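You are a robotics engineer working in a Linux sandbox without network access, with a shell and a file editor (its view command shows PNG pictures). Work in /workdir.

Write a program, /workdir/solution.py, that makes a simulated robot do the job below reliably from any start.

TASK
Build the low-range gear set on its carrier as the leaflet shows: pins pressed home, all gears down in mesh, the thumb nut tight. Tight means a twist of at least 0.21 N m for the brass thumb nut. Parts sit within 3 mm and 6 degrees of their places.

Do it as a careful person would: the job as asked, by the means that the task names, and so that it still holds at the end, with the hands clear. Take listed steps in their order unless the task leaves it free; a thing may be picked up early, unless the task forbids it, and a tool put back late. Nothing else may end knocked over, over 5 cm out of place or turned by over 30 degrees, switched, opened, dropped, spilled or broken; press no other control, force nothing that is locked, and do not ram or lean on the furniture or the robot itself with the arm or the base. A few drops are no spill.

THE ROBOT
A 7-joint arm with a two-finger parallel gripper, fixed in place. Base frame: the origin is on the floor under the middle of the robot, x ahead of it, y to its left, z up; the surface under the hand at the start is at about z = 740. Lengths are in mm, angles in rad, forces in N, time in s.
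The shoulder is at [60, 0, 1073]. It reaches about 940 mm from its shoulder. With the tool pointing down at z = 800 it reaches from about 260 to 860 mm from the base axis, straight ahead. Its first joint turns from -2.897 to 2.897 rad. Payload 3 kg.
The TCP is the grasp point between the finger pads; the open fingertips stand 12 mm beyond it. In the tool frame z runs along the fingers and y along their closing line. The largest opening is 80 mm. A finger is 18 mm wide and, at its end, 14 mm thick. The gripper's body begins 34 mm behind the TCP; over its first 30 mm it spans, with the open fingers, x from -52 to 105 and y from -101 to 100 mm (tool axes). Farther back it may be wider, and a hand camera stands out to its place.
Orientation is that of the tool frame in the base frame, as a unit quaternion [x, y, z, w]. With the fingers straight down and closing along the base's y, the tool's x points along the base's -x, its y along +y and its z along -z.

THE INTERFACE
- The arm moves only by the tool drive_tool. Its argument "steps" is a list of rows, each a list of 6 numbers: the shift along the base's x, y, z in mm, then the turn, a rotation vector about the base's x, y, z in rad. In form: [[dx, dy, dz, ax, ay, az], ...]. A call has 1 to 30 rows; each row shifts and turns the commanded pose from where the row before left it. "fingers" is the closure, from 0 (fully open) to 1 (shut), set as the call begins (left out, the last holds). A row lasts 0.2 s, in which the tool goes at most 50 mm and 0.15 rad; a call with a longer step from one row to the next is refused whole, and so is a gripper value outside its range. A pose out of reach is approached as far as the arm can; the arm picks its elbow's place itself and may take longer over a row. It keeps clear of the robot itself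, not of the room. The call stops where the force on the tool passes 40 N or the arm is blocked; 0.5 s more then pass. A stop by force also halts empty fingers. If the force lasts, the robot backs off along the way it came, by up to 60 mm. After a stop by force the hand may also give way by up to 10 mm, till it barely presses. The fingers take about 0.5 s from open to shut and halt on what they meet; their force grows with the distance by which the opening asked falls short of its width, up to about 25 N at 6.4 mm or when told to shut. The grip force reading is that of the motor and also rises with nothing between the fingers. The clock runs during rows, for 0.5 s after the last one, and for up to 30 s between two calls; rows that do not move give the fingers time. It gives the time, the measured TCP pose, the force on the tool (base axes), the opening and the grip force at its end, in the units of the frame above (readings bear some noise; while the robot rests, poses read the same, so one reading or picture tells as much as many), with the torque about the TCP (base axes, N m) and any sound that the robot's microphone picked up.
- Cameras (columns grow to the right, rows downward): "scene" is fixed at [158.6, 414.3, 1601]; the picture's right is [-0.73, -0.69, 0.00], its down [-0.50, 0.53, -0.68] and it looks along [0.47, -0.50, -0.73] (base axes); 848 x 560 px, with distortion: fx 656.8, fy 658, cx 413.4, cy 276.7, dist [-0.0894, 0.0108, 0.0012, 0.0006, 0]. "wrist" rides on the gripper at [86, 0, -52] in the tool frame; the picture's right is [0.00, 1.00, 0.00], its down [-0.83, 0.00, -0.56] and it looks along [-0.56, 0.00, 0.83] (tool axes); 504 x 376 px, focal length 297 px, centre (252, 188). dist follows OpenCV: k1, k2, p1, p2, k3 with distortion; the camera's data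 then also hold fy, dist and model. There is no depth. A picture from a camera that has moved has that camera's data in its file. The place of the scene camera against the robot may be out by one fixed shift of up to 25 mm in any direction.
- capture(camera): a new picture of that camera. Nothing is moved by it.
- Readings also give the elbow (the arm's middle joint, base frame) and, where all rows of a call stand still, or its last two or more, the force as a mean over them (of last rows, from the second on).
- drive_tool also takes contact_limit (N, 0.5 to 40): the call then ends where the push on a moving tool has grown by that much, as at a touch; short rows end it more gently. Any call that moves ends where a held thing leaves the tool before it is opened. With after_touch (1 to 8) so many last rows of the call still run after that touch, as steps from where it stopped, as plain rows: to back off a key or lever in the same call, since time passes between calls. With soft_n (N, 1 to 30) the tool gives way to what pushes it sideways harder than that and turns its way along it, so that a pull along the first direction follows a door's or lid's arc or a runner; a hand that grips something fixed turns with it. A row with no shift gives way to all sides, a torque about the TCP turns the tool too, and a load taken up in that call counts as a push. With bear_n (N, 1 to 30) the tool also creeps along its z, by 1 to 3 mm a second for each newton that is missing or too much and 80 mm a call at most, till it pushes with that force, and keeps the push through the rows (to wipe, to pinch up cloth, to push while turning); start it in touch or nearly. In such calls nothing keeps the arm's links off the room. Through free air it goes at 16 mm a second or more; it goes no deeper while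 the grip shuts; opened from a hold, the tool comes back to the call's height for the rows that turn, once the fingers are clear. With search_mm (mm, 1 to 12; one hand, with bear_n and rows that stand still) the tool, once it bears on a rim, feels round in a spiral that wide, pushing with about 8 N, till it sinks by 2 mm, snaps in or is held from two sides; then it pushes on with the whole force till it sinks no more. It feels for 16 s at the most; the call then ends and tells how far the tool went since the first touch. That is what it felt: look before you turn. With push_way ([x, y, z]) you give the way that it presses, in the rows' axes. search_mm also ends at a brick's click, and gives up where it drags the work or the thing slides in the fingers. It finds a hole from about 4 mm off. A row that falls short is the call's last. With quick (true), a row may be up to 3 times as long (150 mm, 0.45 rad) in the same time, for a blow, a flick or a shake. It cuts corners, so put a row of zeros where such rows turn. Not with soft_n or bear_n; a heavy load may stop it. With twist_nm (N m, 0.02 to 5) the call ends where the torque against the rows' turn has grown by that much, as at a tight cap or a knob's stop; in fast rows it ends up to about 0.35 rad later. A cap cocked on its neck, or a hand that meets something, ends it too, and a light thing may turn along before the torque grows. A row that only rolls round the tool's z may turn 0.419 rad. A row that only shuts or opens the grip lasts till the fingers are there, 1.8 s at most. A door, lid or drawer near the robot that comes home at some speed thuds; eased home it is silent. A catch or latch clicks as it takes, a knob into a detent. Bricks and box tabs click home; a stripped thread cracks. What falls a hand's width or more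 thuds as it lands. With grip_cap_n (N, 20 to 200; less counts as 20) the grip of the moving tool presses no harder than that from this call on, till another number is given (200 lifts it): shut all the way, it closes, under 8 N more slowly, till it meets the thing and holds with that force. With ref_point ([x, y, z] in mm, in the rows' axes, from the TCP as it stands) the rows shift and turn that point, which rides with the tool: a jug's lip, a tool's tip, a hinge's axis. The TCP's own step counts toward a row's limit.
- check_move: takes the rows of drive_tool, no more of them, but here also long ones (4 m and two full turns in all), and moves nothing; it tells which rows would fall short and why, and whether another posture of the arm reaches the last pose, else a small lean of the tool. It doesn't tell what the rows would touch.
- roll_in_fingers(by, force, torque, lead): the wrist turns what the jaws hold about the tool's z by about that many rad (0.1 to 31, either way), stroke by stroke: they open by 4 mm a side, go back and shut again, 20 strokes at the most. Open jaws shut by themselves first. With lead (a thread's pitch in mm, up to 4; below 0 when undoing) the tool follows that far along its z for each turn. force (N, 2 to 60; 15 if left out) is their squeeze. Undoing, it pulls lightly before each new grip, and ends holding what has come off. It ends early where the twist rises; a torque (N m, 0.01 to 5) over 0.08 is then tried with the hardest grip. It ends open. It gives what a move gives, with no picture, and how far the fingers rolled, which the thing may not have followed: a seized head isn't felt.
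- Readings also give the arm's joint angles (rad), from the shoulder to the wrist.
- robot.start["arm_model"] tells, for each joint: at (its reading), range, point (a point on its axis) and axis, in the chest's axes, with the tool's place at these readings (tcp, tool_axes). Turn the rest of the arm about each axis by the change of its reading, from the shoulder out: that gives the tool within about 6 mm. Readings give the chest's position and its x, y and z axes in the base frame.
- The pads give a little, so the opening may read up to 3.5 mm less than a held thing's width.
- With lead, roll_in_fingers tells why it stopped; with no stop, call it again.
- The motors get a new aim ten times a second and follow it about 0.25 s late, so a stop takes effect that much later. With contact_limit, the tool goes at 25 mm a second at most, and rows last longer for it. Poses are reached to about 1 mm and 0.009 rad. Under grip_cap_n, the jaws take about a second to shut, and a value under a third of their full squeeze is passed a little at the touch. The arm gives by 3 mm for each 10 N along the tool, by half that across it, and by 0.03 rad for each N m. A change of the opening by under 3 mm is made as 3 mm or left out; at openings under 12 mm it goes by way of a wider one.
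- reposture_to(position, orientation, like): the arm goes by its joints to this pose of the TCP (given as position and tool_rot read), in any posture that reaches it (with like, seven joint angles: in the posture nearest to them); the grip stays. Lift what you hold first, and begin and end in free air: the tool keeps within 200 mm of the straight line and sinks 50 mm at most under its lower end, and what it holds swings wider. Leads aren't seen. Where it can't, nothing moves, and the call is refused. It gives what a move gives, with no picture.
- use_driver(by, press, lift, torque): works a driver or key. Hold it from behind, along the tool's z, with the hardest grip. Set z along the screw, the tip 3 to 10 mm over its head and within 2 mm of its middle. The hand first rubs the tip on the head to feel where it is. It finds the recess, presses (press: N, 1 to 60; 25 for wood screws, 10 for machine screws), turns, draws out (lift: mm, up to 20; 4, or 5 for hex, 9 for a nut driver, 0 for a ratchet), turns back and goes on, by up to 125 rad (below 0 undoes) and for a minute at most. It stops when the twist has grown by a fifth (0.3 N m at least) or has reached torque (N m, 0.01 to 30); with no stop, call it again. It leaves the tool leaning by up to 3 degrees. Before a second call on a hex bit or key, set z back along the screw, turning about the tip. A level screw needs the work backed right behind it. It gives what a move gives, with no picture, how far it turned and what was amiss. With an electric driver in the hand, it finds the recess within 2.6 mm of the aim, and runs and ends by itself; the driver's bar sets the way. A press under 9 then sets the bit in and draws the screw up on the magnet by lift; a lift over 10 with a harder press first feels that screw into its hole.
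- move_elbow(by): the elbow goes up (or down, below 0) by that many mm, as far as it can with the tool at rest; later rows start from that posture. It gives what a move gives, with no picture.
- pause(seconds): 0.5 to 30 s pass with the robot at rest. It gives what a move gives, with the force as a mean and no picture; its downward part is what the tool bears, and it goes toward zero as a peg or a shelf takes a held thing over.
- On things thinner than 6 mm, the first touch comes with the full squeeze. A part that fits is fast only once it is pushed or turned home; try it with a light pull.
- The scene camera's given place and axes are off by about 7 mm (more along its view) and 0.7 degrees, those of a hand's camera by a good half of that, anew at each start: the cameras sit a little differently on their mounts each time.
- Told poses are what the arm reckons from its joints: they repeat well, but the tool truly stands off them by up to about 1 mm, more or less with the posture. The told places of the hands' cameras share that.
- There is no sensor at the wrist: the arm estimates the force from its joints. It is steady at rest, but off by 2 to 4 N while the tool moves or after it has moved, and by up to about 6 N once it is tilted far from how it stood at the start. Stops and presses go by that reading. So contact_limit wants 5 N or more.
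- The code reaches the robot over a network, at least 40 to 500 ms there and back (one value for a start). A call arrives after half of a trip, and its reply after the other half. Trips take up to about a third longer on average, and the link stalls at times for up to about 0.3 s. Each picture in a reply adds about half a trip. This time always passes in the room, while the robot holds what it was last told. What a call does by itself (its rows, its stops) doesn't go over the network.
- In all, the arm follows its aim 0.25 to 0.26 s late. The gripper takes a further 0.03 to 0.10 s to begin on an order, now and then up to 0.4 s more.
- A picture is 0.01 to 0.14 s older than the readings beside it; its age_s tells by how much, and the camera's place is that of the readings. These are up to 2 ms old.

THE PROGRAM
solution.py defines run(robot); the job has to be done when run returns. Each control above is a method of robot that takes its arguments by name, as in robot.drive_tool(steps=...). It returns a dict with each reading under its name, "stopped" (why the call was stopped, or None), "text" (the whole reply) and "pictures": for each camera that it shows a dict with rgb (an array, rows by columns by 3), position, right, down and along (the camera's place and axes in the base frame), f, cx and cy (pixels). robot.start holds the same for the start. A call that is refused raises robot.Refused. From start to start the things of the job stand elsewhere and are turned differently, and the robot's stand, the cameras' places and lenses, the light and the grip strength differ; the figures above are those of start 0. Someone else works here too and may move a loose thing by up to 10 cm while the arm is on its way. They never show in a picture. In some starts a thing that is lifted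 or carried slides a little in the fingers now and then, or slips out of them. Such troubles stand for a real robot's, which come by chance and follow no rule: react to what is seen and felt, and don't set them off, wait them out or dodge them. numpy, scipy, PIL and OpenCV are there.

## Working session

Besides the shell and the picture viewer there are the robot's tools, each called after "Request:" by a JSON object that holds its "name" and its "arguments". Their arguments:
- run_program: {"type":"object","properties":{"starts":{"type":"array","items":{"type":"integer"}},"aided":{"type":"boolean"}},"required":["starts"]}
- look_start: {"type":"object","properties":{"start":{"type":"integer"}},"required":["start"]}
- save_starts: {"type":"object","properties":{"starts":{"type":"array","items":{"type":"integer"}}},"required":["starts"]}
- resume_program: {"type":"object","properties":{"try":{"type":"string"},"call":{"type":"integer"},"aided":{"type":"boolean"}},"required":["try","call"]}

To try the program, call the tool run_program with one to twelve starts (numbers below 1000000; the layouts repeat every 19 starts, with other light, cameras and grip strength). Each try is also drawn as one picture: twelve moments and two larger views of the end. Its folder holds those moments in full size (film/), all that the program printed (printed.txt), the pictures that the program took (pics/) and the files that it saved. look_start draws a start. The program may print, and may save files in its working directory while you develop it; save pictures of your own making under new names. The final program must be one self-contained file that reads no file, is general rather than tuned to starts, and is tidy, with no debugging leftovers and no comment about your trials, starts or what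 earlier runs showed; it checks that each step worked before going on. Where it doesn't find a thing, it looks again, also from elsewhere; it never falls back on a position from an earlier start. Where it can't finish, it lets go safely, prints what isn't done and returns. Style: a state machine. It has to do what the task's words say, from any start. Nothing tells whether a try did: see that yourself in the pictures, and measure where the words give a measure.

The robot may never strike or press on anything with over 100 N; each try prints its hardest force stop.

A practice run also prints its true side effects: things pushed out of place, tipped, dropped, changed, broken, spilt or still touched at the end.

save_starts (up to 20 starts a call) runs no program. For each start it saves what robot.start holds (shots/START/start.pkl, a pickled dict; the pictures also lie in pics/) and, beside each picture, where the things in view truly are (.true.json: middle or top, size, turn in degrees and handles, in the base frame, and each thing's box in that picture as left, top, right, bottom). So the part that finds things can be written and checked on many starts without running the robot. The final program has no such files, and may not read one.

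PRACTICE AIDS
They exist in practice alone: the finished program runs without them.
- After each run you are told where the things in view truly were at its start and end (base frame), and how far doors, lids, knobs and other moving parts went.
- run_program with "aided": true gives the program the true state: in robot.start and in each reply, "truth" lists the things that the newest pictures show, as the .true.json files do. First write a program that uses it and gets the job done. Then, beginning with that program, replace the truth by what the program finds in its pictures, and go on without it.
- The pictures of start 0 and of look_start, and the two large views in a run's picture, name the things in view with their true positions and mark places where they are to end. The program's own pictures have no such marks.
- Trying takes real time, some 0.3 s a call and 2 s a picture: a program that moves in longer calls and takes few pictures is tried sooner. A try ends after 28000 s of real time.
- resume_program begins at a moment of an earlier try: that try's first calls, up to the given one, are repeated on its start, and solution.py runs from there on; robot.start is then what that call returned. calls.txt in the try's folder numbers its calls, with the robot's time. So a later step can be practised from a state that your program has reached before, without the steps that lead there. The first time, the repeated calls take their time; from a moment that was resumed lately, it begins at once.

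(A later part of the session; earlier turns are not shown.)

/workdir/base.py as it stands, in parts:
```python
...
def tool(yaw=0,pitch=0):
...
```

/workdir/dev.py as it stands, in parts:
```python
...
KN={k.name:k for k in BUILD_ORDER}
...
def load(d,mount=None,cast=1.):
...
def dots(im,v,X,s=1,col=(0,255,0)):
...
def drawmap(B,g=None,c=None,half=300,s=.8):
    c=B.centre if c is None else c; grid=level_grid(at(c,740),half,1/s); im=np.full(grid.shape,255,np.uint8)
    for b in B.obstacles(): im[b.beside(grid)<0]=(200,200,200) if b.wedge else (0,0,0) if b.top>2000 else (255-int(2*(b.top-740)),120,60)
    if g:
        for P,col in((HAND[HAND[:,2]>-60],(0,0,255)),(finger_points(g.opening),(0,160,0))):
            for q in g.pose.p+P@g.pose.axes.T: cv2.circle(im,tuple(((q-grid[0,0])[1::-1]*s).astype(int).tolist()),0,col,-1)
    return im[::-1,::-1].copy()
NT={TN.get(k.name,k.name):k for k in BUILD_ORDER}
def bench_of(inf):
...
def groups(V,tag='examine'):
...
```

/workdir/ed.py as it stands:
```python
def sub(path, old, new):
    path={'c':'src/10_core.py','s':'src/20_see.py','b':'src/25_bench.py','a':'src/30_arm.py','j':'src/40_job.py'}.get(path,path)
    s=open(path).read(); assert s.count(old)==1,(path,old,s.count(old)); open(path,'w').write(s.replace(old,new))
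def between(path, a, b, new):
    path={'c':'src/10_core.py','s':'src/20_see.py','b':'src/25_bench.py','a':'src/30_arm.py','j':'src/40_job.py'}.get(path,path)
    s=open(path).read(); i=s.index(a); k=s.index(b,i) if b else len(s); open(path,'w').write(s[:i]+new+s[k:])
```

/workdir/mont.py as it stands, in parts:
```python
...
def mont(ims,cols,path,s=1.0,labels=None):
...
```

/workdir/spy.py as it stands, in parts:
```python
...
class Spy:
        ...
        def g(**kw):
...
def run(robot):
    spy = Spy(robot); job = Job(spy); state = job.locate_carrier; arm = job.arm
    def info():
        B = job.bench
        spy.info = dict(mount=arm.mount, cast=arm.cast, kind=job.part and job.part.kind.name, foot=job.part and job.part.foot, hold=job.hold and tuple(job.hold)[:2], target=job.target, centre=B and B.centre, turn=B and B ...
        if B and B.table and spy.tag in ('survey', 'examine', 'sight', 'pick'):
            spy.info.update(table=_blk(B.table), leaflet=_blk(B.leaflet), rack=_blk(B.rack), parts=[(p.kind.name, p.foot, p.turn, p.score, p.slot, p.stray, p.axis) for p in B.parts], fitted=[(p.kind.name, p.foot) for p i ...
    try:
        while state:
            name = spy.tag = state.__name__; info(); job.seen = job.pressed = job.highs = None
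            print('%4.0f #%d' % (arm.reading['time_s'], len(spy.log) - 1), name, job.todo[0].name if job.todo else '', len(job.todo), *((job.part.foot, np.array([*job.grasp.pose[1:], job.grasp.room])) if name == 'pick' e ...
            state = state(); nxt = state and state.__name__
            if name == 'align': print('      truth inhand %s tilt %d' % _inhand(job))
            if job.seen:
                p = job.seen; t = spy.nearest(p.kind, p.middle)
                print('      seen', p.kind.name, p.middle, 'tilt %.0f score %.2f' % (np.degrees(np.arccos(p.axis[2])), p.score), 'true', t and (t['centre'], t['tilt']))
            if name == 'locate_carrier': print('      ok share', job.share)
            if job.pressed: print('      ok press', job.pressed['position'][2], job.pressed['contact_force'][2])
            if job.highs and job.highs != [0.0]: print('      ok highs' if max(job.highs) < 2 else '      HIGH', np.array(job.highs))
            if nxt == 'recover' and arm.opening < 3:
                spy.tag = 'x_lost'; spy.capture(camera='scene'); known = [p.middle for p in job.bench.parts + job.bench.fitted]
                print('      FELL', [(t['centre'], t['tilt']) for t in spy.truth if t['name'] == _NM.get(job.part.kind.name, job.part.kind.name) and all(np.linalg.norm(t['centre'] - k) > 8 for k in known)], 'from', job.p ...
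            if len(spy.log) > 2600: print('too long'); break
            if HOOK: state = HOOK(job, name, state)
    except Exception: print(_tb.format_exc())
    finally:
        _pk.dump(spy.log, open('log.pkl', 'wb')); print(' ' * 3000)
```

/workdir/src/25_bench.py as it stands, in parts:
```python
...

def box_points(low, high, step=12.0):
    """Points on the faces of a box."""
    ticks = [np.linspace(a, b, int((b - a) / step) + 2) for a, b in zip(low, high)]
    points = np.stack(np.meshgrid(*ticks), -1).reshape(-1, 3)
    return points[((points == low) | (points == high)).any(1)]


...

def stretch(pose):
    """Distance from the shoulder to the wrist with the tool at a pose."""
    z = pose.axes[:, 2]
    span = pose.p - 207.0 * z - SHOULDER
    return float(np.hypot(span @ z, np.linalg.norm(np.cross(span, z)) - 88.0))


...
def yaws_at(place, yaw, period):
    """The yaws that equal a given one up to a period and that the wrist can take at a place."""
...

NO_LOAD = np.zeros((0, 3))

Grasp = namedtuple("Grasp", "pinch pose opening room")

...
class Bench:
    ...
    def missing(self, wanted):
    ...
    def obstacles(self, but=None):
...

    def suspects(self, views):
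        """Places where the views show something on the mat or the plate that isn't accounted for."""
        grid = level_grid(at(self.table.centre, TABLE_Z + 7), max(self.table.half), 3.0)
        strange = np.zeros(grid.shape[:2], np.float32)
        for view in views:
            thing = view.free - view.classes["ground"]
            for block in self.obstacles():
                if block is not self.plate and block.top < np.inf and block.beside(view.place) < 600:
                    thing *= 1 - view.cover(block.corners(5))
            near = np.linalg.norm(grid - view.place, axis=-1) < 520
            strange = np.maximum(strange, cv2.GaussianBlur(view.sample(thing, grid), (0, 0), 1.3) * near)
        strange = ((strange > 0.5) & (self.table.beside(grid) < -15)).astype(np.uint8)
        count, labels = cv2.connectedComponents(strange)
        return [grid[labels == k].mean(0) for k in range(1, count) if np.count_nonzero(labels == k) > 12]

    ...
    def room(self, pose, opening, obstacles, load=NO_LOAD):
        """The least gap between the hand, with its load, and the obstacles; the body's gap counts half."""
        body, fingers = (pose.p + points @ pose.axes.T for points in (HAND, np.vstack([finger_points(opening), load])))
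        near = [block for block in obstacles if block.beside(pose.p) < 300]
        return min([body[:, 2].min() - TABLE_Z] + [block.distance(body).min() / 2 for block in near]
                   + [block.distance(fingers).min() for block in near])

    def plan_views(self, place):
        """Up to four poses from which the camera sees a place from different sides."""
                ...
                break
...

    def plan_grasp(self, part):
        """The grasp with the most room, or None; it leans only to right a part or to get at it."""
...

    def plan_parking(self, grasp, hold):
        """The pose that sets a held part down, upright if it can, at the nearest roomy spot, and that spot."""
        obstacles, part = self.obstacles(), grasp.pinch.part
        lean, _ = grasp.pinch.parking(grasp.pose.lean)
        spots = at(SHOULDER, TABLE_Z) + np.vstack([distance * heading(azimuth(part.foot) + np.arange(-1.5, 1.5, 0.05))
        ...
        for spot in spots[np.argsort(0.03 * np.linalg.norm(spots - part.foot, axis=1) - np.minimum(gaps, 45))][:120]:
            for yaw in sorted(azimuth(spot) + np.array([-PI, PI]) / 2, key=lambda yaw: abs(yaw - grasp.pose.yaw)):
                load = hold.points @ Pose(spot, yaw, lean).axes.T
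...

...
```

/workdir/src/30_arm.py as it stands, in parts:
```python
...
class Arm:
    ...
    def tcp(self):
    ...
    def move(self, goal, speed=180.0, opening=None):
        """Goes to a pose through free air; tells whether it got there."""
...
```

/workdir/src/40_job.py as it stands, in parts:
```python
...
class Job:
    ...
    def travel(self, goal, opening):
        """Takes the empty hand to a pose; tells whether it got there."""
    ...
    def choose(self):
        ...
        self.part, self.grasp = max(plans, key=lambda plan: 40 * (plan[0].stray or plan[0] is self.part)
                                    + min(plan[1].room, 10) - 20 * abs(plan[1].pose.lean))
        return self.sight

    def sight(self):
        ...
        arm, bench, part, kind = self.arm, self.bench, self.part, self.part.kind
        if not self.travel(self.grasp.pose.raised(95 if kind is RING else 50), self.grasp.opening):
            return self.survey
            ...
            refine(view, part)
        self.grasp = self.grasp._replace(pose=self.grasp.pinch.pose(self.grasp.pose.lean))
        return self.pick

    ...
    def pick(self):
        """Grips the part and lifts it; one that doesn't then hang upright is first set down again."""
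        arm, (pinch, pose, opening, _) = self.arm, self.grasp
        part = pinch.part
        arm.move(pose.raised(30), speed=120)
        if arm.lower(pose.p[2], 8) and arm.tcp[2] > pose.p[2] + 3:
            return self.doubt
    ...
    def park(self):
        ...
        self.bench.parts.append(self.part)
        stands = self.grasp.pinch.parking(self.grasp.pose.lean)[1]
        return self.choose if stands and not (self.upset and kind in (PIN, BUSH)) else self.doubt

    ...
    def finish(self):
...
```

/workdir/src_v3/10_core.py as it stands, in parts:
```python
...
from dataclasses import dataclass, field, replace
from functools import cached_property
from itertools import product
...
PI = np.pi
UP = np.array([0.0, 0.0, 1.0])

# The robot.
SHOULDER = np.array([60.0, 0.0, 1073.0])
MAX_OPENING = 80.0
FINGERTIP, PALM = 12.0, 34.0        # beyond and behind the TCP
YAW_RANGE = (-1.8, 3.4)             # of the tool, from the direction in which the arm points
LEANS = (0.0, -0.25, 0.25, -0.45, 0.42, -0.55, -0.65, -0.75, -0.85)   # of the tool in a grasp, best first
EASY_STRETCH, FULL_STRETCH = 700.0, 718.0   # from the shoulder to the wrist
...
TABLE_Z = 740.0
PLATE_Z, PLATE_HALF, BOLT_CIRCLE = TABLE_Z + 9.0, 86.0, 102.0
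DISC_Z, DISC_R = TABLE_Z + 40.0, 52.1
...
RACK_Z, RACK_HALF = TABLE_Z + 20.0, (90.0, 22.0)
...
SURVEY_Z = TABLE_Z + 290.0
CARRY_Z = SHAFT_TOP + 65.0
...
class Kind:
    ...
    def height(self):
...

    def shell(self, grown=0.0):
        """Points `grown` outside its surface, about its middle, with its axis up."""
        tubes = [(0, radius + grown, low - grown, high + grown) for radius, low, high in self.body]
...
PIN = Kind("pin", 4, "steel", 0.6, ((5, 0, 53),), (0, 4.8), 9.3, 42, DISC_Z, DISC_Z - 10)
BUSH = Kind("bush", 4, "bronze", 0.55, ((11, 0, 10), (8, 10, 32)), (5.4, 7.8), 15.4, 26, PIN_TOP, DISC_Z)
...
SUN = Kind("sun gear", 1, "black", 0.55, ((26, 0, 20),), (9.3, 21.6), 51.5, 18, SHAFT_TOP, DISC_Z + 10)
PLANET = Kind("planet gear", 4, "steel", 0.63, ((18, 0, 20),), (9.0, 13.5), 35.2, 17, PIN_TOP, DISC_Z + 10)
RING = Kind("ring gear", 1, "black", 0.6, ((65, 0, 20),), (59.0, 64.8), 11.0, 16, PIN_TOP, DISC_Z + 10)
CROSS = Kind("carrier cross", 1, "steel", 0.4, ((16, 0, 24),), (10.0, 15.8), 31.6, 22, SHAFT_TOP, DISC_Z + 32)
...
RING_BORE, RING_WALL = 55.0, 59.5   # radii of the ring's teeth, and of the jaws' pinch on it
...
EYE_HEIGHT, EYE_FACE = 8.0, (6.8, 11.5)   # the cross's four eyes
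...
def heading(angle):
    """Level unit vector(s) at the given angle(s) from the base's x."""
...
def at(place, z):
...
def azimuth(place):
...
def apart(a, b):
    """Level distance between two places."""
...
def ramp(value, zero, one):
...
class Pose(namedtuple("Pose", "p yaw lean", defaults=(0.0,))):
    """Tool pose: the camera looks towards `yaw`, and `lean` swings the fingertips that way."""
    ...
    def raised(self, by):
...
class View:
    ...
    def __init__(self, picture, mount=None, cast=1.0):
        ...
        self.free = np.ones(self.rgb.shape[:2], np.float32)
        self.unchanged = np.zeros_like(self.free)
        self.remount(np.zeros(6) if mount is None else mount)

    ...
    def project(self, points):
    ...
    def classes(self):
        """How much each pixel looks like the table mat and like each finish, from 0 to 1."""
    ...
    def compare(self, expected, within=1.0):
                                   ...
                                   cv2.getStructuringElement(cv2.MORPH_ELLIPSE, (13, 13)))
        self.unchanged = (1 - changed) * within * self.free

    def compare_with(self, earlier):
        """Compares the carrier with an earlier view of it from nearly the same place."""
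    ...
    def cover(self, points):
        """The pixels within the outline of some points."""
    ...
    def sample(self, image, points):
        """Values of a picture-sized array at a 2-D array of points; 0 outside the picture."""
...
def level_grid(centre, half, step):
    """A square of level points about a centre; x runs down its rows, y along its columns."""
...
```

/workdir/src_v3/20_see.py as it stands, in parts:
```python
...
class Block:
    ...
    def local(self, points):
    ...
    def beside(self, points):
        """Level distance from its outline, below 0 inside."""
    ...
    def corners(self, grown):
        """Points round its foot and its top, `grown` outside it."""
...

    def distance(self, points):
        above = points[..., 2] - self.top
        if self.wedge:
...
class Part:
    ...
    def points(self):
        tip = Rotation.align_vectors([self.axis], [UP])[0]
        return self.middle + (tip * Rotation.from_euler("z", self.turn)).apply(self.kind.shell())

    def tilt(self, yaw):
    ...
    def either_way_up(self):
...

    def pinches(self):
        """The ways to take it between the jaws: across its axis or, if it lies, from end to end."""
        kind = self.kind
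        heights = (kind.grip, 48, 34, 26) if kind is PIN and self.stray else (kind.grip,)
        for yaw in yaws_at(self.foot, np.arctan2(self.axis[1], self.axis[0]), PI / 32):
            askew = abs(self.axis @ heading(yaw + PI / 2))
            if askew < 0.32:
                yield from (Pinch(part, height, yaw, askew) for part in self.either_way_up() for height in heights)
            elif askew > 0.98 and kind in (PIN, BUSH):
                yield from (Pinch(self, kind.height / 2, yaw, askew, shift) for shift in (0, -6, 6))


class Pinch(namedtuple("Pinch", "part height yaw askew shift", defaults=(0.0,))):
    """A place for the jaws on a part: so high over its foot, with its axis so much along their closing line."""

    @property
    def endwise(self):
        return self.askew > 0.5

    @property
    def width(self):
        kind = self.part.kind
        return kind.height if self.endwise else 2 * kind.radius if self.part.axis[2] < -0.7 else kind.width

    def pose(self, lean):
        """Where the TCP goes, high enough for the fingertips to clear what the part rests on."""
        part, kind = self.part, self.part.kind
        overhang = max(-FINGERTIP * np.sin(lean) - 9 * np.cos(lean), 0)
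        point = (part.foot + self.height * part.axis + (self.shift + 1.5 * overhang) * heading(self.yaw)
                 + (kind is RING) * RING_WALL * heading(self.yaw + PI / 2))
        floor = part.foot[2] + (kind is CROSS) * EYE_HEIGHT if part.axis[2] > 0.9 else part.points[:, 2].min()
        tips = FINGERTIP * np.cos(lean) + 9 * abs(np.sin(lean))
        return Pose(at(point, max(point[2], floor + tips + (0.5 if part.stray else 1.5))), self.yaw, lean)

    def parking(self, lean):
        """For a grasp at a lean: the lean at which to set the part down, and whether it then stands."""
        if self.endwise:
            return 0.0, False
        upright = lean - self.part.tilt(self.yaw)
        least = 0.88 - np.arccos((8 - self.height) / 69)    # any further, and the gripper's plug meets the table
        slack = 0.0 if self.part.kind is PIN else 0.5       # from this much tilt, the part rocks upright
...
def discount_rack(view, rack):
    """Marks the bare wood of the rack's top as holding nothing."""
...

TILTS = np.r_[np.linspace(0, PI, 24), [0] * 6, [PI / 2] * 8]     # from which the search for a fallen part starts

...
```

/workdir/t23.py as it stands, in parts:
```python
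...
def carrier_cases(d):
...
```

View /workdir/v/a.png

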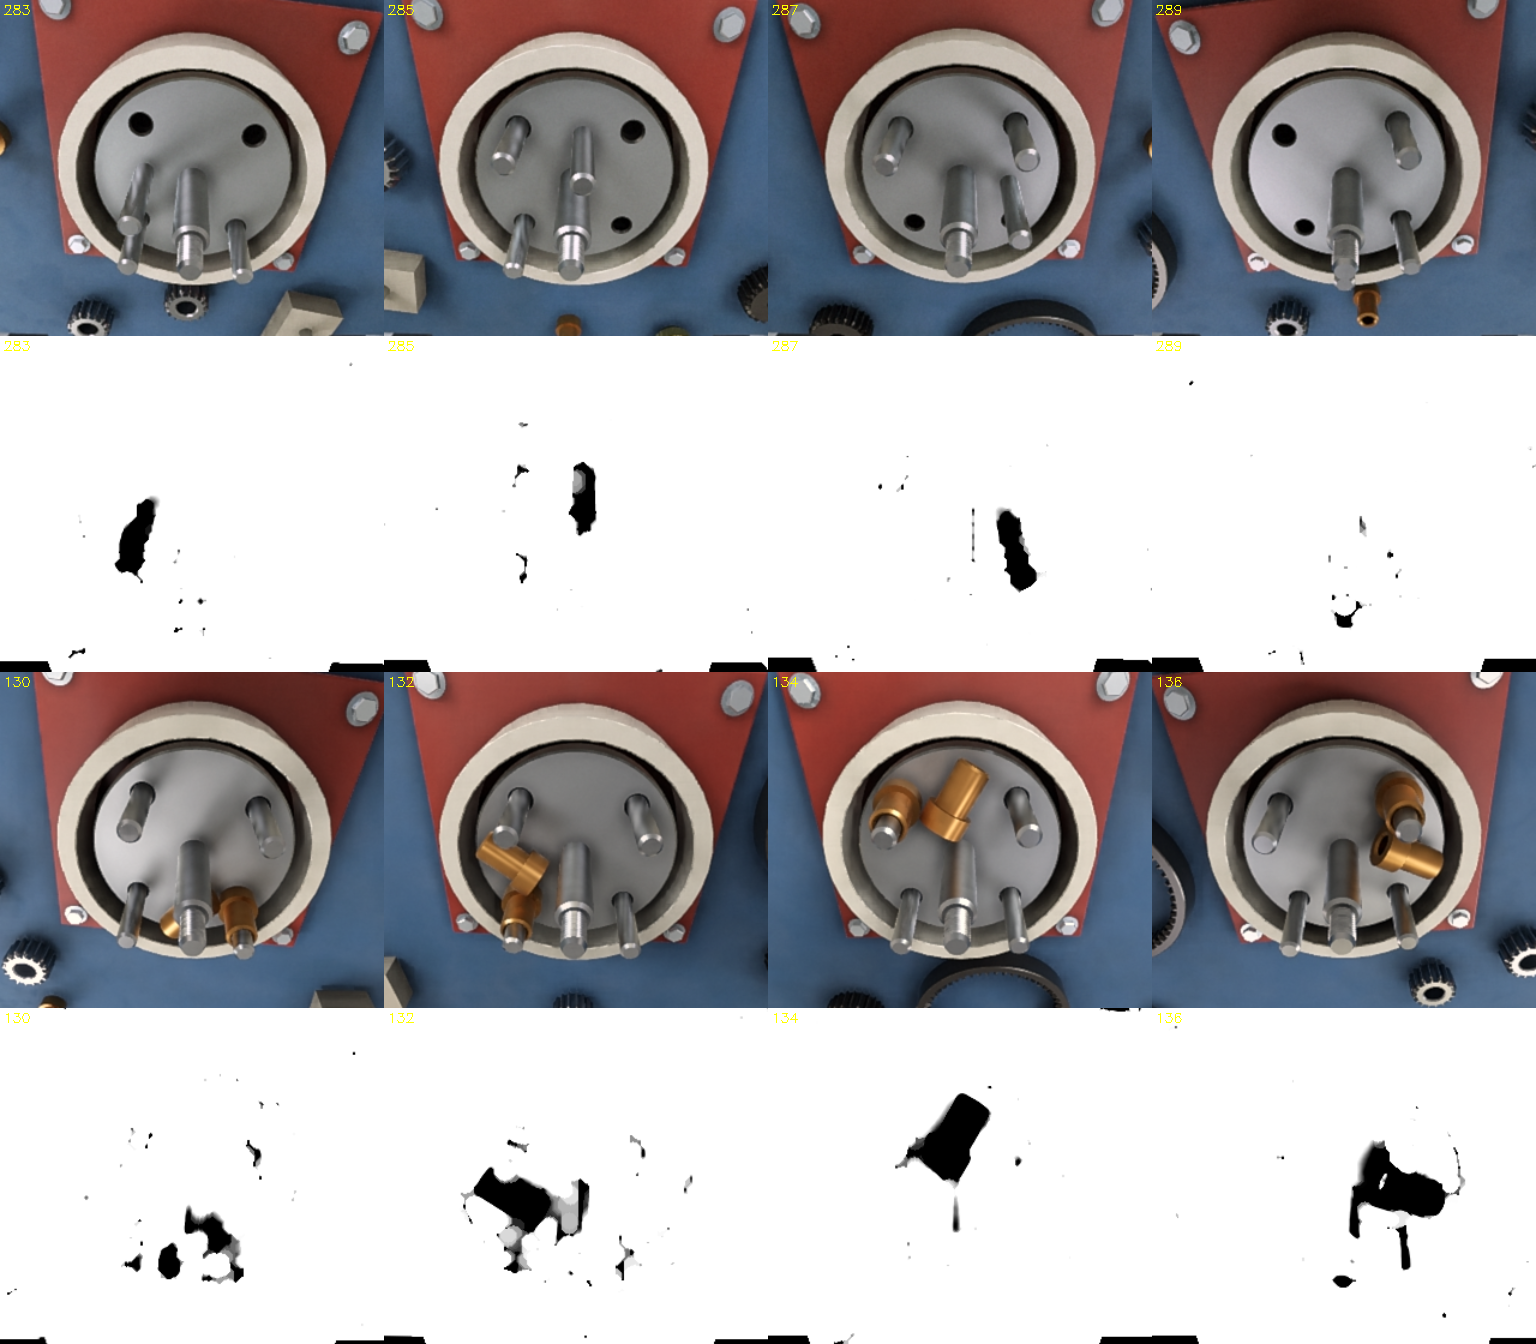

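```bash
cd /workdir && python3 - <<'E'
from ed import *
between('s','''TILTS = np.r_[''',None,'''class Relief:
    """The heights of the known things round a place, on a grid of 1 mm."""

    def __init__(self, obstacles, place, half):
        self.grid = level_grid(at(place, 0), half, 1.0)
        self.heights = np.max([block.height(self.grid) for block in obstacles], 0).astype(np.float32)

    def cells(self, points):
        index = np.clip(points[..., :2] - self.grid[0, 0, :2] + 0.5, 0, len(self.grid) - 1).astype(int)
        return index[..., 0], index[..., 1]

    def shadow(self, eye):
        """The heights under which a point is hidden from an eye."""
        middle = (eye - self.grid[0, 0])[1::-1]
        shadow = self.heights
        for share in np.arange(0.02, 0.8, 0.01):
            on_the_way = cv2.warpAffine(self.heights, np.c_[(1 - share) * np.eye(2), share * middle],
                                        shadow.shape, flags=cv2.WARP_INVERSE_MAP)
            shadow = np.maximum(shadow, (on_the_way - share * eye[2]) / (1 - share))
        return shadow


TILTS = np.r_[np.linspace(0, PI, 24), [0] * 6, [PI / 2] * 8]     # from which the search for a fallen part starts


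def fit_pose(views, kind, place, reach, relief):
    """The pose near a place in which a part, resting on something, best fills the hull that the views leave."""
    layers = []
    for view in views:
        bare = cv2.GaussianBlur(np.maximum(view.classes["ground"], view.unchanged), (0, 0), 1)
        new = (1 - bare) * view.free * (1 - 0.85 * view.cluttered)
        layers.append((view, np.dstack([bare, new, new * view.classes[kind.finish]]), relief.shadow(view.place)))
    inset = 2.5 if kind in (SUN, PLANET) else 1.5
    inner, outer = kind.shell(-inset), kind.shell(3.0)
    shares = [share for share in (0.7, 0.85) if kind.radius * share > kind.bore + 3 and kind not in (RING, CROSS)]
    solid = np.vstack([inner * [share, share, 1] for share in [1] + shares])

    def filled(points):
        """Of each set of points: how much of it is in something new, and in something of the part's finish."""
        cells = relief.cells(points)
        shown = np.array([view.sample(image, points) * (points[..., 2] > shadow[cells])[..., None]
                          for view, image, shadow in layers])
        hull = (1 - shown[..., 0].max(0)) * np.minimum(shown[..., 1].sum(0) / 1.5, 1)
        return hull.mean(1), shown[..., 2].sum((0, 2)) / (shown[..., 1].sum((0, 2)) + 0.3 * points.shape[1])

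    random, count = np.random.default_rng(0), 8000
    middles = at(place, 0) + random.uniform(-reach, reach, (count, 3))
    turns = Rotation.from_euler("zyz", random.uniform(-PI, PI, (count, 3)) * [1, 0, 1]
                                + np.outer(random.choice(TILTS, count), [0, 1, 0]))
    for spread in np.geomspace(6, 0.2, 30):
        axes = turns.as_matrix().transpose(0, 2, 1)
        lowest = (relief.heights[relief.cells(solid @ axes + middles[:, None])] + inset - (solid @ axes)[..., 2]).max(1)
        middles[:, 2] = np.clip(middles[:, 2], lowest, lowest + 6)
        (inside, finish), (around, _) = (filled(points @ axes + middles[:, None]) for points in (inner, outer))
        scores = inside * (0.75 + 0.25 * finish) - 0.6 * around - 0.01 * (middles[:, 2] - lowest)
        order = np.argsort(-scores)
        middle, (ahead, _, axis), score = middles[order[0]], axes[order[0]], scores[order[0]]
        best = np.repeat(order[:70], 10)
        steps = random.normal(size=(2, len(best), 3)) * spread * (np.arange(len(best)) % 10 / 9)[:, None]
        middles, turns = middles[best] + steps[0], Rotation.from_rotvec(steps[1] / np.abs(inner).max()) * turns[best]
    axis = axis if axis[2] > 0 or kind in (BUSH, CROSS) else -axis
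    axis = UP if np.linalg.norm(axis - UP) * np.abs(inner).max() < 3.5 else axis
    part = Part(kind, middle - kind.height / 2 * axis, np.arctan2(ahead[1], ahead[0]), score, None, True, axis)
    gap = min(part.points[:, 2].min() - np.array([TABLE_Z, PLATE_Z, RACK_Z, DISC_Z]), key=abs)
    part.foot[2] -= gap if abs(gap) < 3.5 else 0.0
    return part
''')
sub('s','''    def distance(self, points):
        above''','''    def height(self, points):
        """The height of its top over places, or of the table beside it."""
        rise = ramp(self.local(points)[..., 0], -self.half[0], self.half[0]) if self.wedge else 1.0
        return np.where(self.beside(points) < 0, TABLE_Z + rise * (min(self.top, SURVEY_Z) - TABLE_Z), TABLE_Z)

    def distance(self, points):
        above''')
sub('c','''        self.unchanged = np.zeros_like(self.free)
''','''        self.unchanged = np.zeros_like(self.free)   # pixels that look as expected
        self.cluttered = np.zeros_like(self.free)   # pixels that show known things, of an unknown look
''')
sub('c','''        self.unchanged = (1 - changed) * within * self.free
''','''        self.unchanged = (1 - changed) * within * self.free
        self.cluttered = self.cluttered * (1 - within)
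''')
sub('b','''    def suspects(self, views):''','''    def mark_known(self, view, margin):
        """Marks the pixels that the known things cover."""
        blocks = [block for block in self.obstacles()
                  if block is not self.plate and block.top < np.inf and block.beside(view.place) < 600]
        view.cluttered = np.max([view.cover(block.corners(margin)) for block in blocks], 0)

    def suspects(self, views):''')
sub('b','''            thing = view.free - view.classes["ground"]
            for block in self.obstacles():
                if block is not self.plate and block.top < np.inf and block.beside(view.place) < 600:
                    thing *= 1 - view.cover(block.corners(5))
''','''            self.mark_known(view, 5)
            thing = (view.free - view.classes["ground"]) * (1 - view.cluttered)
''')
E
cat > t24.py <<'E'
from t23 import *
# re-evaluate every logged examination
def cases(d):
    V=load(d); L=pickle.load(open(d+'/log.pkl','rb')); CC={G[0].i:R for G,R in carrier_cases(d)}
    for G in groups(V):
        inf=G[0].info; B=bench_of(inf); place=inf['suspects'][0]; reach=50
        for v in G: B.mark_known(v,2)
        if G[0].i in CC:
            place,reach=B.centre,75
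            for v,r in zip(G,CC[G[0].i]): v.compare_with(r)
        else:
            for v in G: discount_rack(v,B.rack)
        yield G,B,place,reach,B.missing([KN[k] for k in inf['todo']])
if __name__=='__main__':
  for a in sys.argv[1:]:
    d,*r=a.split(':'); print(d)
    for G,B,place,reach,miss in cases('runs/'+d):
        if r and not int(r[0])<=G[0].i<=int(r[1]): continue
        for k in miss:
            t0=time.time(); p=fit_pose(G,k,place,reach,Relief(B.obstacles(),place,reach+110))
            known=[q.middle for q in B.parts+B.fitted if q.kind is k]
            T=[t for v in G for t in v.truth or [] if NT.get(t['name']) is k and all(np.linalg.norm(t['centre']-q)>8 for q in known)]
            t=min(T,key=lambda t:np.linalg.norm(t['centre']-p.middle),default=None)
            print(' ',G[0].i,len(G),k.name,'C' if reach>50 else ' ','score %.2f'%p.score,p.middle.round(0),'tilt %.0f'%np.degrees(np.arccos(p.axis[2])),t and ('err',(p.middle-t['centre']).round(1),t['tilt'],'off %.0f'%apart(place,t['centre'])),'%.1fs'%(time.time()-t0))
E
python3 t24.py 030_start17:0:480 > o1.txt & python3 t24.py 031_start3 029_start12 > o2.txt; wait; cat o1.txt o2.txt
```

```text
030_start17
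  64 4 pin   score 0.20 [562.  62. 794.] tilt 90 ('err', array([ 79.8, -97.4,  49.5]), 90, 'off 188') 2.2s
031_start3
  68 4 bush C score 0.80 [559. -14. 794.] tilt 78 ('err', array([-0.5,  0.6, -3.9]), 81, 'off 61') 2.4s
  130 4 bush C score 0.83 [610. -11. 790.] tilt 98 ('err', array([0.1, 2.4, 0.2]), 98, 'off 34') 2.4sTraceback (most recent call last):
  File "/workdir/t24.py", line 17, in <module>
    for G,B,place,reach,miss in cases('runs/'+d):
                                ~~~~~^^^^^^^^^^^
  File "/workdir/t24.py", line 6, in cases
    inf=G[0].info; B=bench_of(inf); place=inf['suspects'][0]; reach=50
                                          ~~~~~~~~~~~~~~~^^^
IndexError: list index out of range
Traceback (most recent call last):
  File "/workdir/t24.py", line 17, in <module>
    for G,B,place,reach,miss in cases('runs/'+d):
                                ~~~~~^^^^^^^^^^^
  File "/workdir/t24.py", line 6, in cases
    inf=G[0].info; B=bench_of(inf); place=inf['suspects'][0]; reach=50
                                          ~~~~~~~~~~~~~~~^^^
IndexError: list index out of range
```

```bash
cd /workdir && python3 - <<'E'
from ed import *
sub('t24.py',"place=inf['suspects'][0]; reach=50","place=at(np.mean([v.tcp-(0.67*(v.tcp[2]-740)-51)*v.tool[:,0] for v in G],0),750); reach=50")
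E
python3 t24.py 030_start17:0:480 > o1.txt & python3 t24.py 031_start3 029_start12 > o2.txt; wait; cat o1.txt o2.txt | sed "s/('err', array(//; s/'//g"
```

```text
030_start17
  64 4 pin   score 0.87 [481. 159. 745.] tilt 89 [-0.8,  0. ,  0.5]), 90, off 3) 1.9s
  94 4 pin   score 0.88 [417. 220. 745.] tilt 89 [-0.5, -0.1,  0.4]), 90, off 1) 2.0s
  162 4 pin   score 0.78 [549. 110. 755.] tilt 68 [-1.7,  0.4,  0.6]), 112, off 3) 2.0s
  186 4 pin C score 0.62 [550. 111. 756.] tilt 65 [-1.2,  0.8,  1.5]), 112, off 107) 2.2s
  214 4 pin   score 0.87 [525. 328. 745.] tilt 89 [-0.3, -0.7,  0.4]), 90, off 31) 2.0s
  283 4 pin C score 0.77 [583.  24. 806.] tilt 0 [-0.6,  1.5,  0.5]), 0, off 25) 2.2s
  294 4 pin   score 0.20 [558.  15. 811.] tilt 46 [-26. ,  -7.9,   4.9]), 0, off 98) 2.0s
  316 4 pin C score 0.78 [583.  24. 806.] tilt 0 [-0.7,  1.2,  0.5]), 0, off 25) 2.3s
  351 4 pin   score 0.52 [ 733. -185.  745.] tilt 90 [ 149.3, -207.6,  -60.9]), 0, off 208) 2.1s
  368 4 pin   score 0.11 [ 617. -105.  766.] tilt 89 [  33.5, -127.6,  -40.4]), 0, off 130) 1.9s
  392 4 pin C score 0.76 [583.  24. 806.] tilt 0 [-0.6,  1.4,  0.5]), 0, off 25) 2.3s
  441 4 pin C score 0.67 [584.  26. 806.] tilt 0 [0.1, 2.9, 0.5]), 0, off 25) 2.3s
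  452 4 pin   score 0.24 [549.  15. 795.] tilt 90 [-35.2,  -8.1, -11.5]), 0, off 98) 2.2s
  476 4 pin C score 0.71 [584.  25. 806.] tilt 0 [-0.2,  2.1,  0.5]), 0, off 25) 2.6s
031_start3
  68 4 bush C score 0.80 [559. -14. 794.] tilt 78 [-0.5,  0.6, -3.9]), 81, off 61) 2.2s
  130 4 bush C score 0.83 [610. -11. 790.] tilt 98 [0.1, 2.4, 0.2]), 98, off 34) 2.1s
  148 4 bush C score 0.83 [610. -11. 790.] tilt 97 [-0. ,  2.2, -0. ]), 98, off 34) 2.2s
  164 4 bush C score 0.84 [610. -11. 790.] tilt 97 [0.1, 2.4, 0.1]), 98, off 34) 2.2s
  180 4 bush C score 0.84 [610. -11. 790.] tilt 97 [-0.1,  2.2,  0.1]), 98, off 34) 2.3s
  196 4 bush C score 0.84 [610. -11. 790.] tilt 97 [0. , 2.3, 0. ]), 98, off 34) 2.2s
  244 4 bush   score 0.31 [ 516. -380.  754.] tilt 75 [ -5.3, -16.5,   4.3]), 98, off 16) 1.9s
  261 4 bush C score 0.82 [610. -11. 790.] tilt 98 [-0.3,  1.8,  0. ]), 98, off 34) 2.2s
  274 4 bush   score 0.08 [ 498. -109.  776.] tilt 0 [-112.4,  -95.7,  -14. ]), 98, off 147) 2.1s
  291 3 bush   score 0.07 [465. -36. 776.] tilt 0 [-145.4,  -22.9,  -14. ]), 98, off 145) 1.6s
  305 1 bush   score 0.04 [480. -44. 777.] tilt 138 [-129.7,  -30.5,  -12.8]), 98, off 145) 1.1s
  310 4 bush   score 0.08 [ 498. -115.  771.] tilt 90 [-112.5, -102.3,  -19. ]), 98, off 186) 2.1s
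  327 1 bush   score 0.22 [ 761. -133.  778.] tilt 158 [ 150.8, -119.6,  -12.2]), 98, off 212) 1.1s
  333 3 bush   score 0.15 [ 757. -140.  776.] tilt 180 [ 147.2, -127.4,  -14. ]), 98, off 211) 1.7s
  346 4 bush   score 0.17 [844. -25. 775.] tilt 118 [234.1, -11.6, -15.4]), 98, off 176) 2.2s
  363 4 bush   score 0.07 [535. 194. 758.] tilt 163 [-74.8, 206.9, -32.4]), 98, off 207) 2.3s
  380 4 bush   score 0.13 [ 771. -272.  776.] tilt 180 [ 161.1, -258.9,  -14. ]), 98, off 287) 2.2s
029_start12
  198 4 bush   score 0.81 [ 664. -115.  750.] tilt 97 [ 1.2, -0.4,  0.1]), 98, off 3) 2.3s
```

```bash
cd /workdir && cat > t25.py <<'E'
from t24 import *
ims=[];lab=[]
for a in sys.argv[1:]:
    d,i=a.split(':'); G,B,place,reach,miss=min(cases('runs/'+d),key=lambda c:abs(c[0][0].i-int(i)))
    p=fit_pose(G,list(miss)[0],place,reach,Relief(B.obstacles(),place,reach+110)); G=(G*4)[:4]
    def cut(v,im):
        u=v.project(p.middle); return cv2.warpAffine(im,np.array([[2,0,150-2*u[0]],[0,2,110-2*u[1]]]),(300,220))
    def m(v):
        bare=np.maximum(v.unchanged,v.classes['ground']); im=(np.dstack([bare,bare,np.maximum(bare,.5*v.cluttered)])*255).astype(np.uint8); dots(im,v,p.points); return im
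    ims+=[cut(v,bgr(v)) for v in G]+[cut(v,m(v)) for v in G]; lab+=[str(v.i) for v in G]+['%.2f'%p.score]*4
mont(ims,4,'v/a.png',1,lab)
E
python3 t25.py 030_start17:351 031_start3:244
```

```text
(no output)
```

View /workdir/v/a.png

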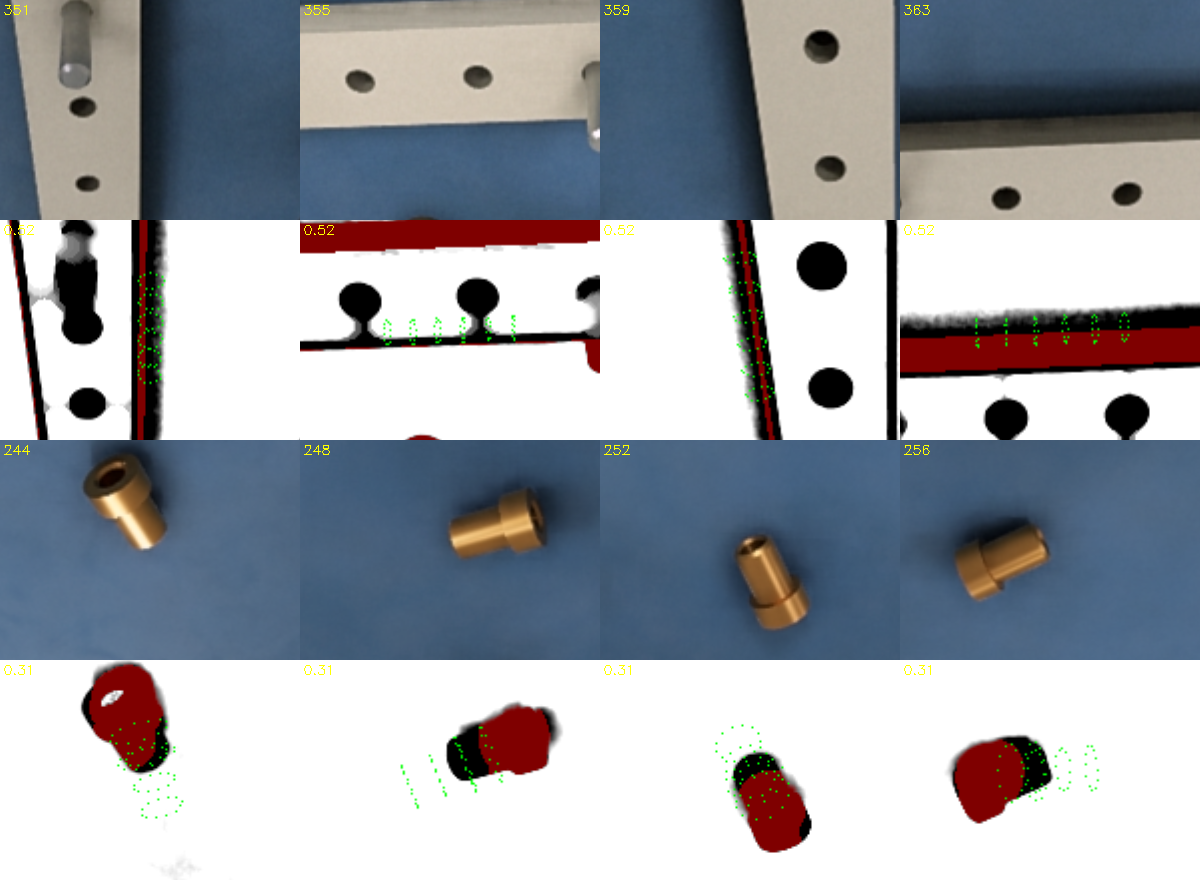

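```bash
cd /workdir && python3 - <<'E'
from ed import *
sub('s','inside * (0.75 + 0.25 * finish)','inside * (0.55 + 0.45 * ramp(finish, 0, 0.5))')
between('s','''    def pinches(self):''','''    def parking(self, lean):''','''    def pinches(self):
        """The plain ways to take it between the jaws: across its axis or, if it lies, from end to end."""
        kind = self.kind
        heights = (kind.grip, 48, 34, 26) if kind is PIN and self.stray else (kind.grip,)
        for lean, yaw in product(LEANS, yaws_at(self.foot, np.arctan2(self.axis[1], self.axis[0]), PI / 32)):
            askew = abs(self.axis @ heading(yaw + PI / 2))
            if askew < 0.32:
                yield from (Pinch(part, height, yaw, lean) for part in self.either_way_up() for height in heights)
            elif askew > 0.98 and kind in (PIN, BUSH):
                yield Pinch(self, kind.height / 2, yaw, lean)


class Pinch(namedtuple("Pinch", "part height yaw lean shift depth", defaults=(0.0, 0.0))):
    """The jaws on a part: its axis, so high over its foot, lies by `shift` beside the TCP and by `depth` beyond it."""

    @property
    def askew(self):
        """How much the part's axis points along the jaws' closing line."""
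        return abs(self.part.axis @ heading(self.yaw + PI / 2))

    @property
    def endwise(self):
        return self.askew > 0.9 and self.part.kind is not RING

    @property
    def width(self):
        kind = self.part.kind
        return kind.height if self.endwise else kind.width

    @property
    def pose(self):
        """Where the TCP goes, high enough for the fingertips to clear what the part rests on."""
        part, kind, lean = self.part, self.part.kind, self.lean
        x, y, z = Pose(part.foot, self.yaw, lean).axes.T
        overhang = max(-FINGERTIP * np.sin(lean) - 9 * np.cos(lean), 0) * (self.depth == 0)
        wall = y - (y @ part.axis) * part.axis
        point = (part.foot + self.height * part.axis - self.shift * x - self.depth * z
                 + 1.5 * overhang * heading(self.yaw) + (kind is RING) * RING_WALL * wall / (np.linalg.norm(wall) + 1e-9))
        floor = part.foot[2] + (kind is CROSS) * EYE_HEIGHT if part.axis[2] == 1 else part.points[:, 2].min()
        tips = FINGERTIP * np.cos(lean) + 9 * abs(np.sin(lean))
        return Pose(at(point, max(point[2], floor + tips + (0.5 if part.stray else 1.5))), self.yaw, lean)

    def span(self, pose):
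        """The opening at which the jaws just pass the part."""
        x, y, z = ((self.part.points - pose.p) @ pose.axes).T
        between_jaws = (np.abs(x) < 13) & (np.abs(y) < self.width / 2 + 14) & (z < FINGERTIP)
        return np.max(2 * np.abs(y[between_jaws & self.part.stray]), initial=self.width)

    @property
    def drawbacks(self):
        """How much less it is liked than a plain upright grasp, in mm of room."""
        slip = 20 * min(self.askew, np.sqrt(1 - self.askew ** 2)) + 0.2 * abs(self.shift) + 0.2 * abs(self.depth)
        return (slip + 0.5 * abs(self.yaw - azimuth(self.part.foot)) + (self.height != self.part.kind.grip)
                + 3 * self.endwise + 12 * (not self.parking[1]) + (4 + 2 * abs(self.lean) if self.lean else 0))

    @property
''')
sub('s','''    def parking(self, lean):
        """For a grasp at a lean: the lean at which to set the part down, and whether it then stands."""''','''    def parking(self):
        """The lean at which to set the part down, and whether it then stands."""''')
sub('s','upright = lean - self.part.tilt','upright = self.lean - self.part.tilt')
sub('s','''        tip = Rotation.align_vectors([self.axis], [UP])[0]
        return self.middle + (tip * Rotation.from_euler("z", self.turn)).apply(self.kind.shell())
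''','''        towards = np.arctan2(self.axis[1], self.axis[0])
        turn = Rotation.from_euler("zyz", [self.turn - towards, np.arccos(self.axis[2]), towards])
        return self.middle + self.kind.shell() @ turn.as_matrix().T
''')
sub('c','''    def shell(self, grown=0.0):''','''    @cache
    def shell(self, grown=0.0):''')
sub('c','from functools import cached_property','from functools import cache, cached_property')
between('b','''def box_points(''','''def stretch(''','''def box_points(low, high, step):
    """Points on the faces of a box."""
    ticks = [np.linspace(a, b, int((b - a) / step) + 2) for a, b in zip(low, high)]
    points = np.stack(np.meshgrid(*ticks), -1).reshape(-1, 3)
    return points[((points == low) | (points == high)).any(1)]


# The palm, the gripper's body, its plug, the camera and the wrist, in the tool frame.
HAND = np.vstack([box_points((-18, -101, -50), (18, 101, -PALM), 8),
                  box_points((-33, -101, -100), (33, 101, -52), 10),
                  box_points((-53, -15, -100), (-28, 15, -44), 10),
                  box_points((33, -28, -90), (108, 28, -42), 10),
                  box_points((-55, -55, -260), (55, 55, -110), 35)])
FINGER = box_points((-9.5, 0, -36), (9.5, 14, FINGERTIP), 5)
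FINGER[:, 1] *= 1 + (FINGERTIP - FINGER[:, 2]) / 48


def finger_points(opening):
    return np.vstack([(FINGER + [0, opening / 2, 0]) * [1, side, 1] for side in (-1, 1)])


''')
sub('b','Grasp = namedtuple("Grasp", "pinch pose opening room")','Grasp = namedtuple("Grasp", "pinch opening room worth")')
between('b','''        body, fingers = (pose.p''','''    def plan_views''','''        body, fingers = (pose.p + points @ pose.axes.T for points in (HAND, np.vstack([finger_points(opening), load])))
        to_body = gap(body, [block for block in obstacles if block.beside(pose.p) < (300 if block.top > CARRY_Z else 170)])
        to_fingers = gap(fingers, [block for block in obstacles if block.beside(pose.p) < (170 if len(load) else 85)])
        return min(body[:, 2].min() - TABLE_Z, to_body, to_body / 2, to_fingers)

''')
sub('b','''NO_LOAD = np.zeros''','''def gap(points, blocks, most=30.0):
    """The least distance of any point from any block."""
    return min([block.distance(points[points[:, 2] < block.top + most]).min(initial=most) for block in blocks],
               default=most)


NO_LOAD = np.zeros''')
between('b','''    def plan_grasp(self, part):''','''    def plan_parking''','''    def rate(self, pinch, play, obstacles):
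        """The grasp with that much play between the jaws, and what it is worth."""
        pose = pinch.pose
        opening = min(pinch.span(pose) + play, MAX_OPENING)
        room = min(self.room(pose, opening, obstacles), 10 * (FULL_STRETCH - stretch(pose)))
        worth = min(room, 10) + 4 * min(room - 3, 0) + 10 * min(room, 0) + 0.1 * play + 2 * min(play - 9, 0)
        return Grasp(pinch, opening, room, worth - pinch.drawbacks - max(stretch(pose) - EASY_STRETCH, 0) / 3)

    def plan_grasp(self, part):
        """The best grasp on a part, or None: a plain one if there is room for it."""
        obstacles = self.obstacles(but=part)
        best = Grasp(None, 0.0, -np.inf, -np.inf)
        for pinch in sorted(part.pinches(), key=lambda pinch: pinch.drawbacks):
            if best.worth > min(11.8 - pinch.drawbacks, 9):
                break
            best = max([best] + [self.rate(pinch, play, obstacles) for play in (18, 9)], key=lambda grasp: grasp.worth)
        if best.room < 1:
            best = max(best, self.search_grasp(part, obstacles), key=lambda grasp: grasp.worth)
        return best if best.room > -1.5 else None

    def search_grasp(self, part, obstacles):
        """Seeks any hold on a cramped part, by random trials that close in on the best ones."""
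        towards = azimuth(part.foot)
        low = np.array([3, towards + YAW_RANGE[0], min(LEANS), -7, -3, 4])
        high = np.array([part.kind.height - 3, towards + YAW_RANGE[1], max(LEANS), 7, 11, 9])
        trials, kept = RANDOM.uniform(low, high, (700, 6)), []
        for spread in np.geomspace(0.2, 0.02, 14):
            kept += [(self.rate(Pinch(part, *trial[:5]), trial[5], obstacles), trial) for trial in trials]
            kept = sorted(kept, key=lambda entry: -entry[0].worth)[:20]
            steps = RANDOM.normal(size=(100, 6)) * spread * np.minimum(high - low, [99, 1.5, 99, 99, 99, 99])
            trials = np.clip(np.repeat([trial for _, trial in kept], 5, 0) + steps, low, high)
        return kept[0][0]

''')
sub('c','''UP = np.array([0.0, 0.0, 1.0])
''','''UP = np.array([0.0, 0.0, 1.0])
RANDOM = np.random.default_rng(0)
''')
s=open('src/20_see.py').read().replace("random, count = np.random.default_rng(0), 8000","count = 8000").replace(" random."," RANDOM.").replace("(random.","(RANDOM."); open('src/20_see.py','w').write(s)
sub('b','grasp.pinch.parking(grasp.pose.lean)','grasp.pinch.parking')
sub('b','abs(yaw - grasp.pose.yaw)','abs(yaw - grasp.pinch.yaw)')
sub('j','plan[1].pose.lean','plan[1].pinch.lean')
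sub('j','self.travel(self.grasp.pose.raised','self.travel(self.grasp.pinch.pose.raised')
sub('j','''        self.grasp = self.grasp._replace(pose=self.grasp.pinch.pose(self.grasp.pose.lean))
''','')
sub('j','''        arm, (pinch, pose, opening, _) = self.arm, self.grasp
        part = pinch.part
        arm.move(pose.raised(30), speed=120)
''','''        arm, pinch, opening = self.arm, self.grasp.pinch, self.grasp.opening
        part, pose = pinch.part, pinch.pose
        arm.move(pose.raised(50 if part.stray else 30), speed=120)
''')
sub('j','''        stands = self.grasp.pinch.parking(self.grasp.pose.lean)[1]
''','''        _, stands = self.grasp.pinch.parking
''')
sub('spy.py','job.grasp.pose[1:]','job.grasp.pinch[2:4]')
sub('dev.py','g.pose.p+P@g.pose.axes.T','g.pinch.pose.p+P@g.pinch.pose.axes.T')
s=open('t22.py').read().replace('g.pose','g.pinch.pose'); open('t22.py','w').write(s)
E
python3 --version; python3 t22.py > o1.txt & python3 t24.py 030_start17:0:400 | sed "s/('err', array(//; s/'//g" | cut -c1-60; wait; cat o1.txt
```

```text
Python 3.13.15
030_start17
  64 4 pin   score 0.92 [481. 159. 745.] tilt 89 [-0.6,  0. 
  94 4 pin   score 0.92 [417. 220. 745.] tilt 89 [-0.5, -0. 
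  162 4 pin   score 0.82 [549. 110. 755.] tilt 68 [-1.7,  0.
  186 4 pin C score 0.68 [550. 111. 756.] tilt 65 [-1.1,  0.
  214 4 pin   score 0.90 [525. 328. 745.] tilt 89 [-0.1, -0.
  283 4 pin C score 0.82 [583.  24. 806.] tilt 0 [-0.6,  1.4
  294 4 pin   score 0.25 [558.  27. 810.] tilt 48 [-26. ,   
  316 4 pin C score 0.83 [583.  24. 806.] tilt 0 [-0.8,  1.2
  351 4 pin   score 0.41 [ 735. -168.  746.] tilt 88 [ 150.9
  368 4 pin   score 0.26 [616. -29. 815.] tilt 28 [ 32.2, -5
  392 4 pin C score 0.81 [583.  24. 806.] tilt 0 [-0.6,  1.3
start10 17 [712.94 659.18] 0.776 [] 6.9 5.1 s [('carrier cross', [4.12, -0.75, 15.0, 700.12])]
start12 17 [920.09 124.92] 0.003 ([919.0, 120.0], -90.0) 6.1 5.6 s []
start13 17 [540.85 821.02] 0.779 [] 6.1 14.1 s []
start15 17 [919.03  25.13] 0.012 ([921.0, 22.0], -89.0) 6.0 0.9 s []
start16 17 [902.6  104.43] 0.001 [] 6.0 3.1 s []
start17 17 [921.76  20.1 ] 0.022 [] 6.2 3.0 s []
start18 17 [871.09  73.09] 0.005 ([869.0, 70.0], -90.0) 5.8 2.7 s []
start3 17 [924.06  21.26] 0.023 [] 6.0 4.6 s [('planet gear', [0.0, 0.0, 4.75, 643.28]), ('thrust bearing', [2.85, -0.85, 2.4, 715.46])]
start5 17 [613.86 732.62] 0.769 [] 6.0 8.8 s [('planet gear', [4.03, -0.75, 4.02, 692.12]), ('planet gear', [3.53, -0.55, 6.86, 705.41])]
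start7 17 [913.98   0.73] -0.039 [] 5.7 7.5 s []
```

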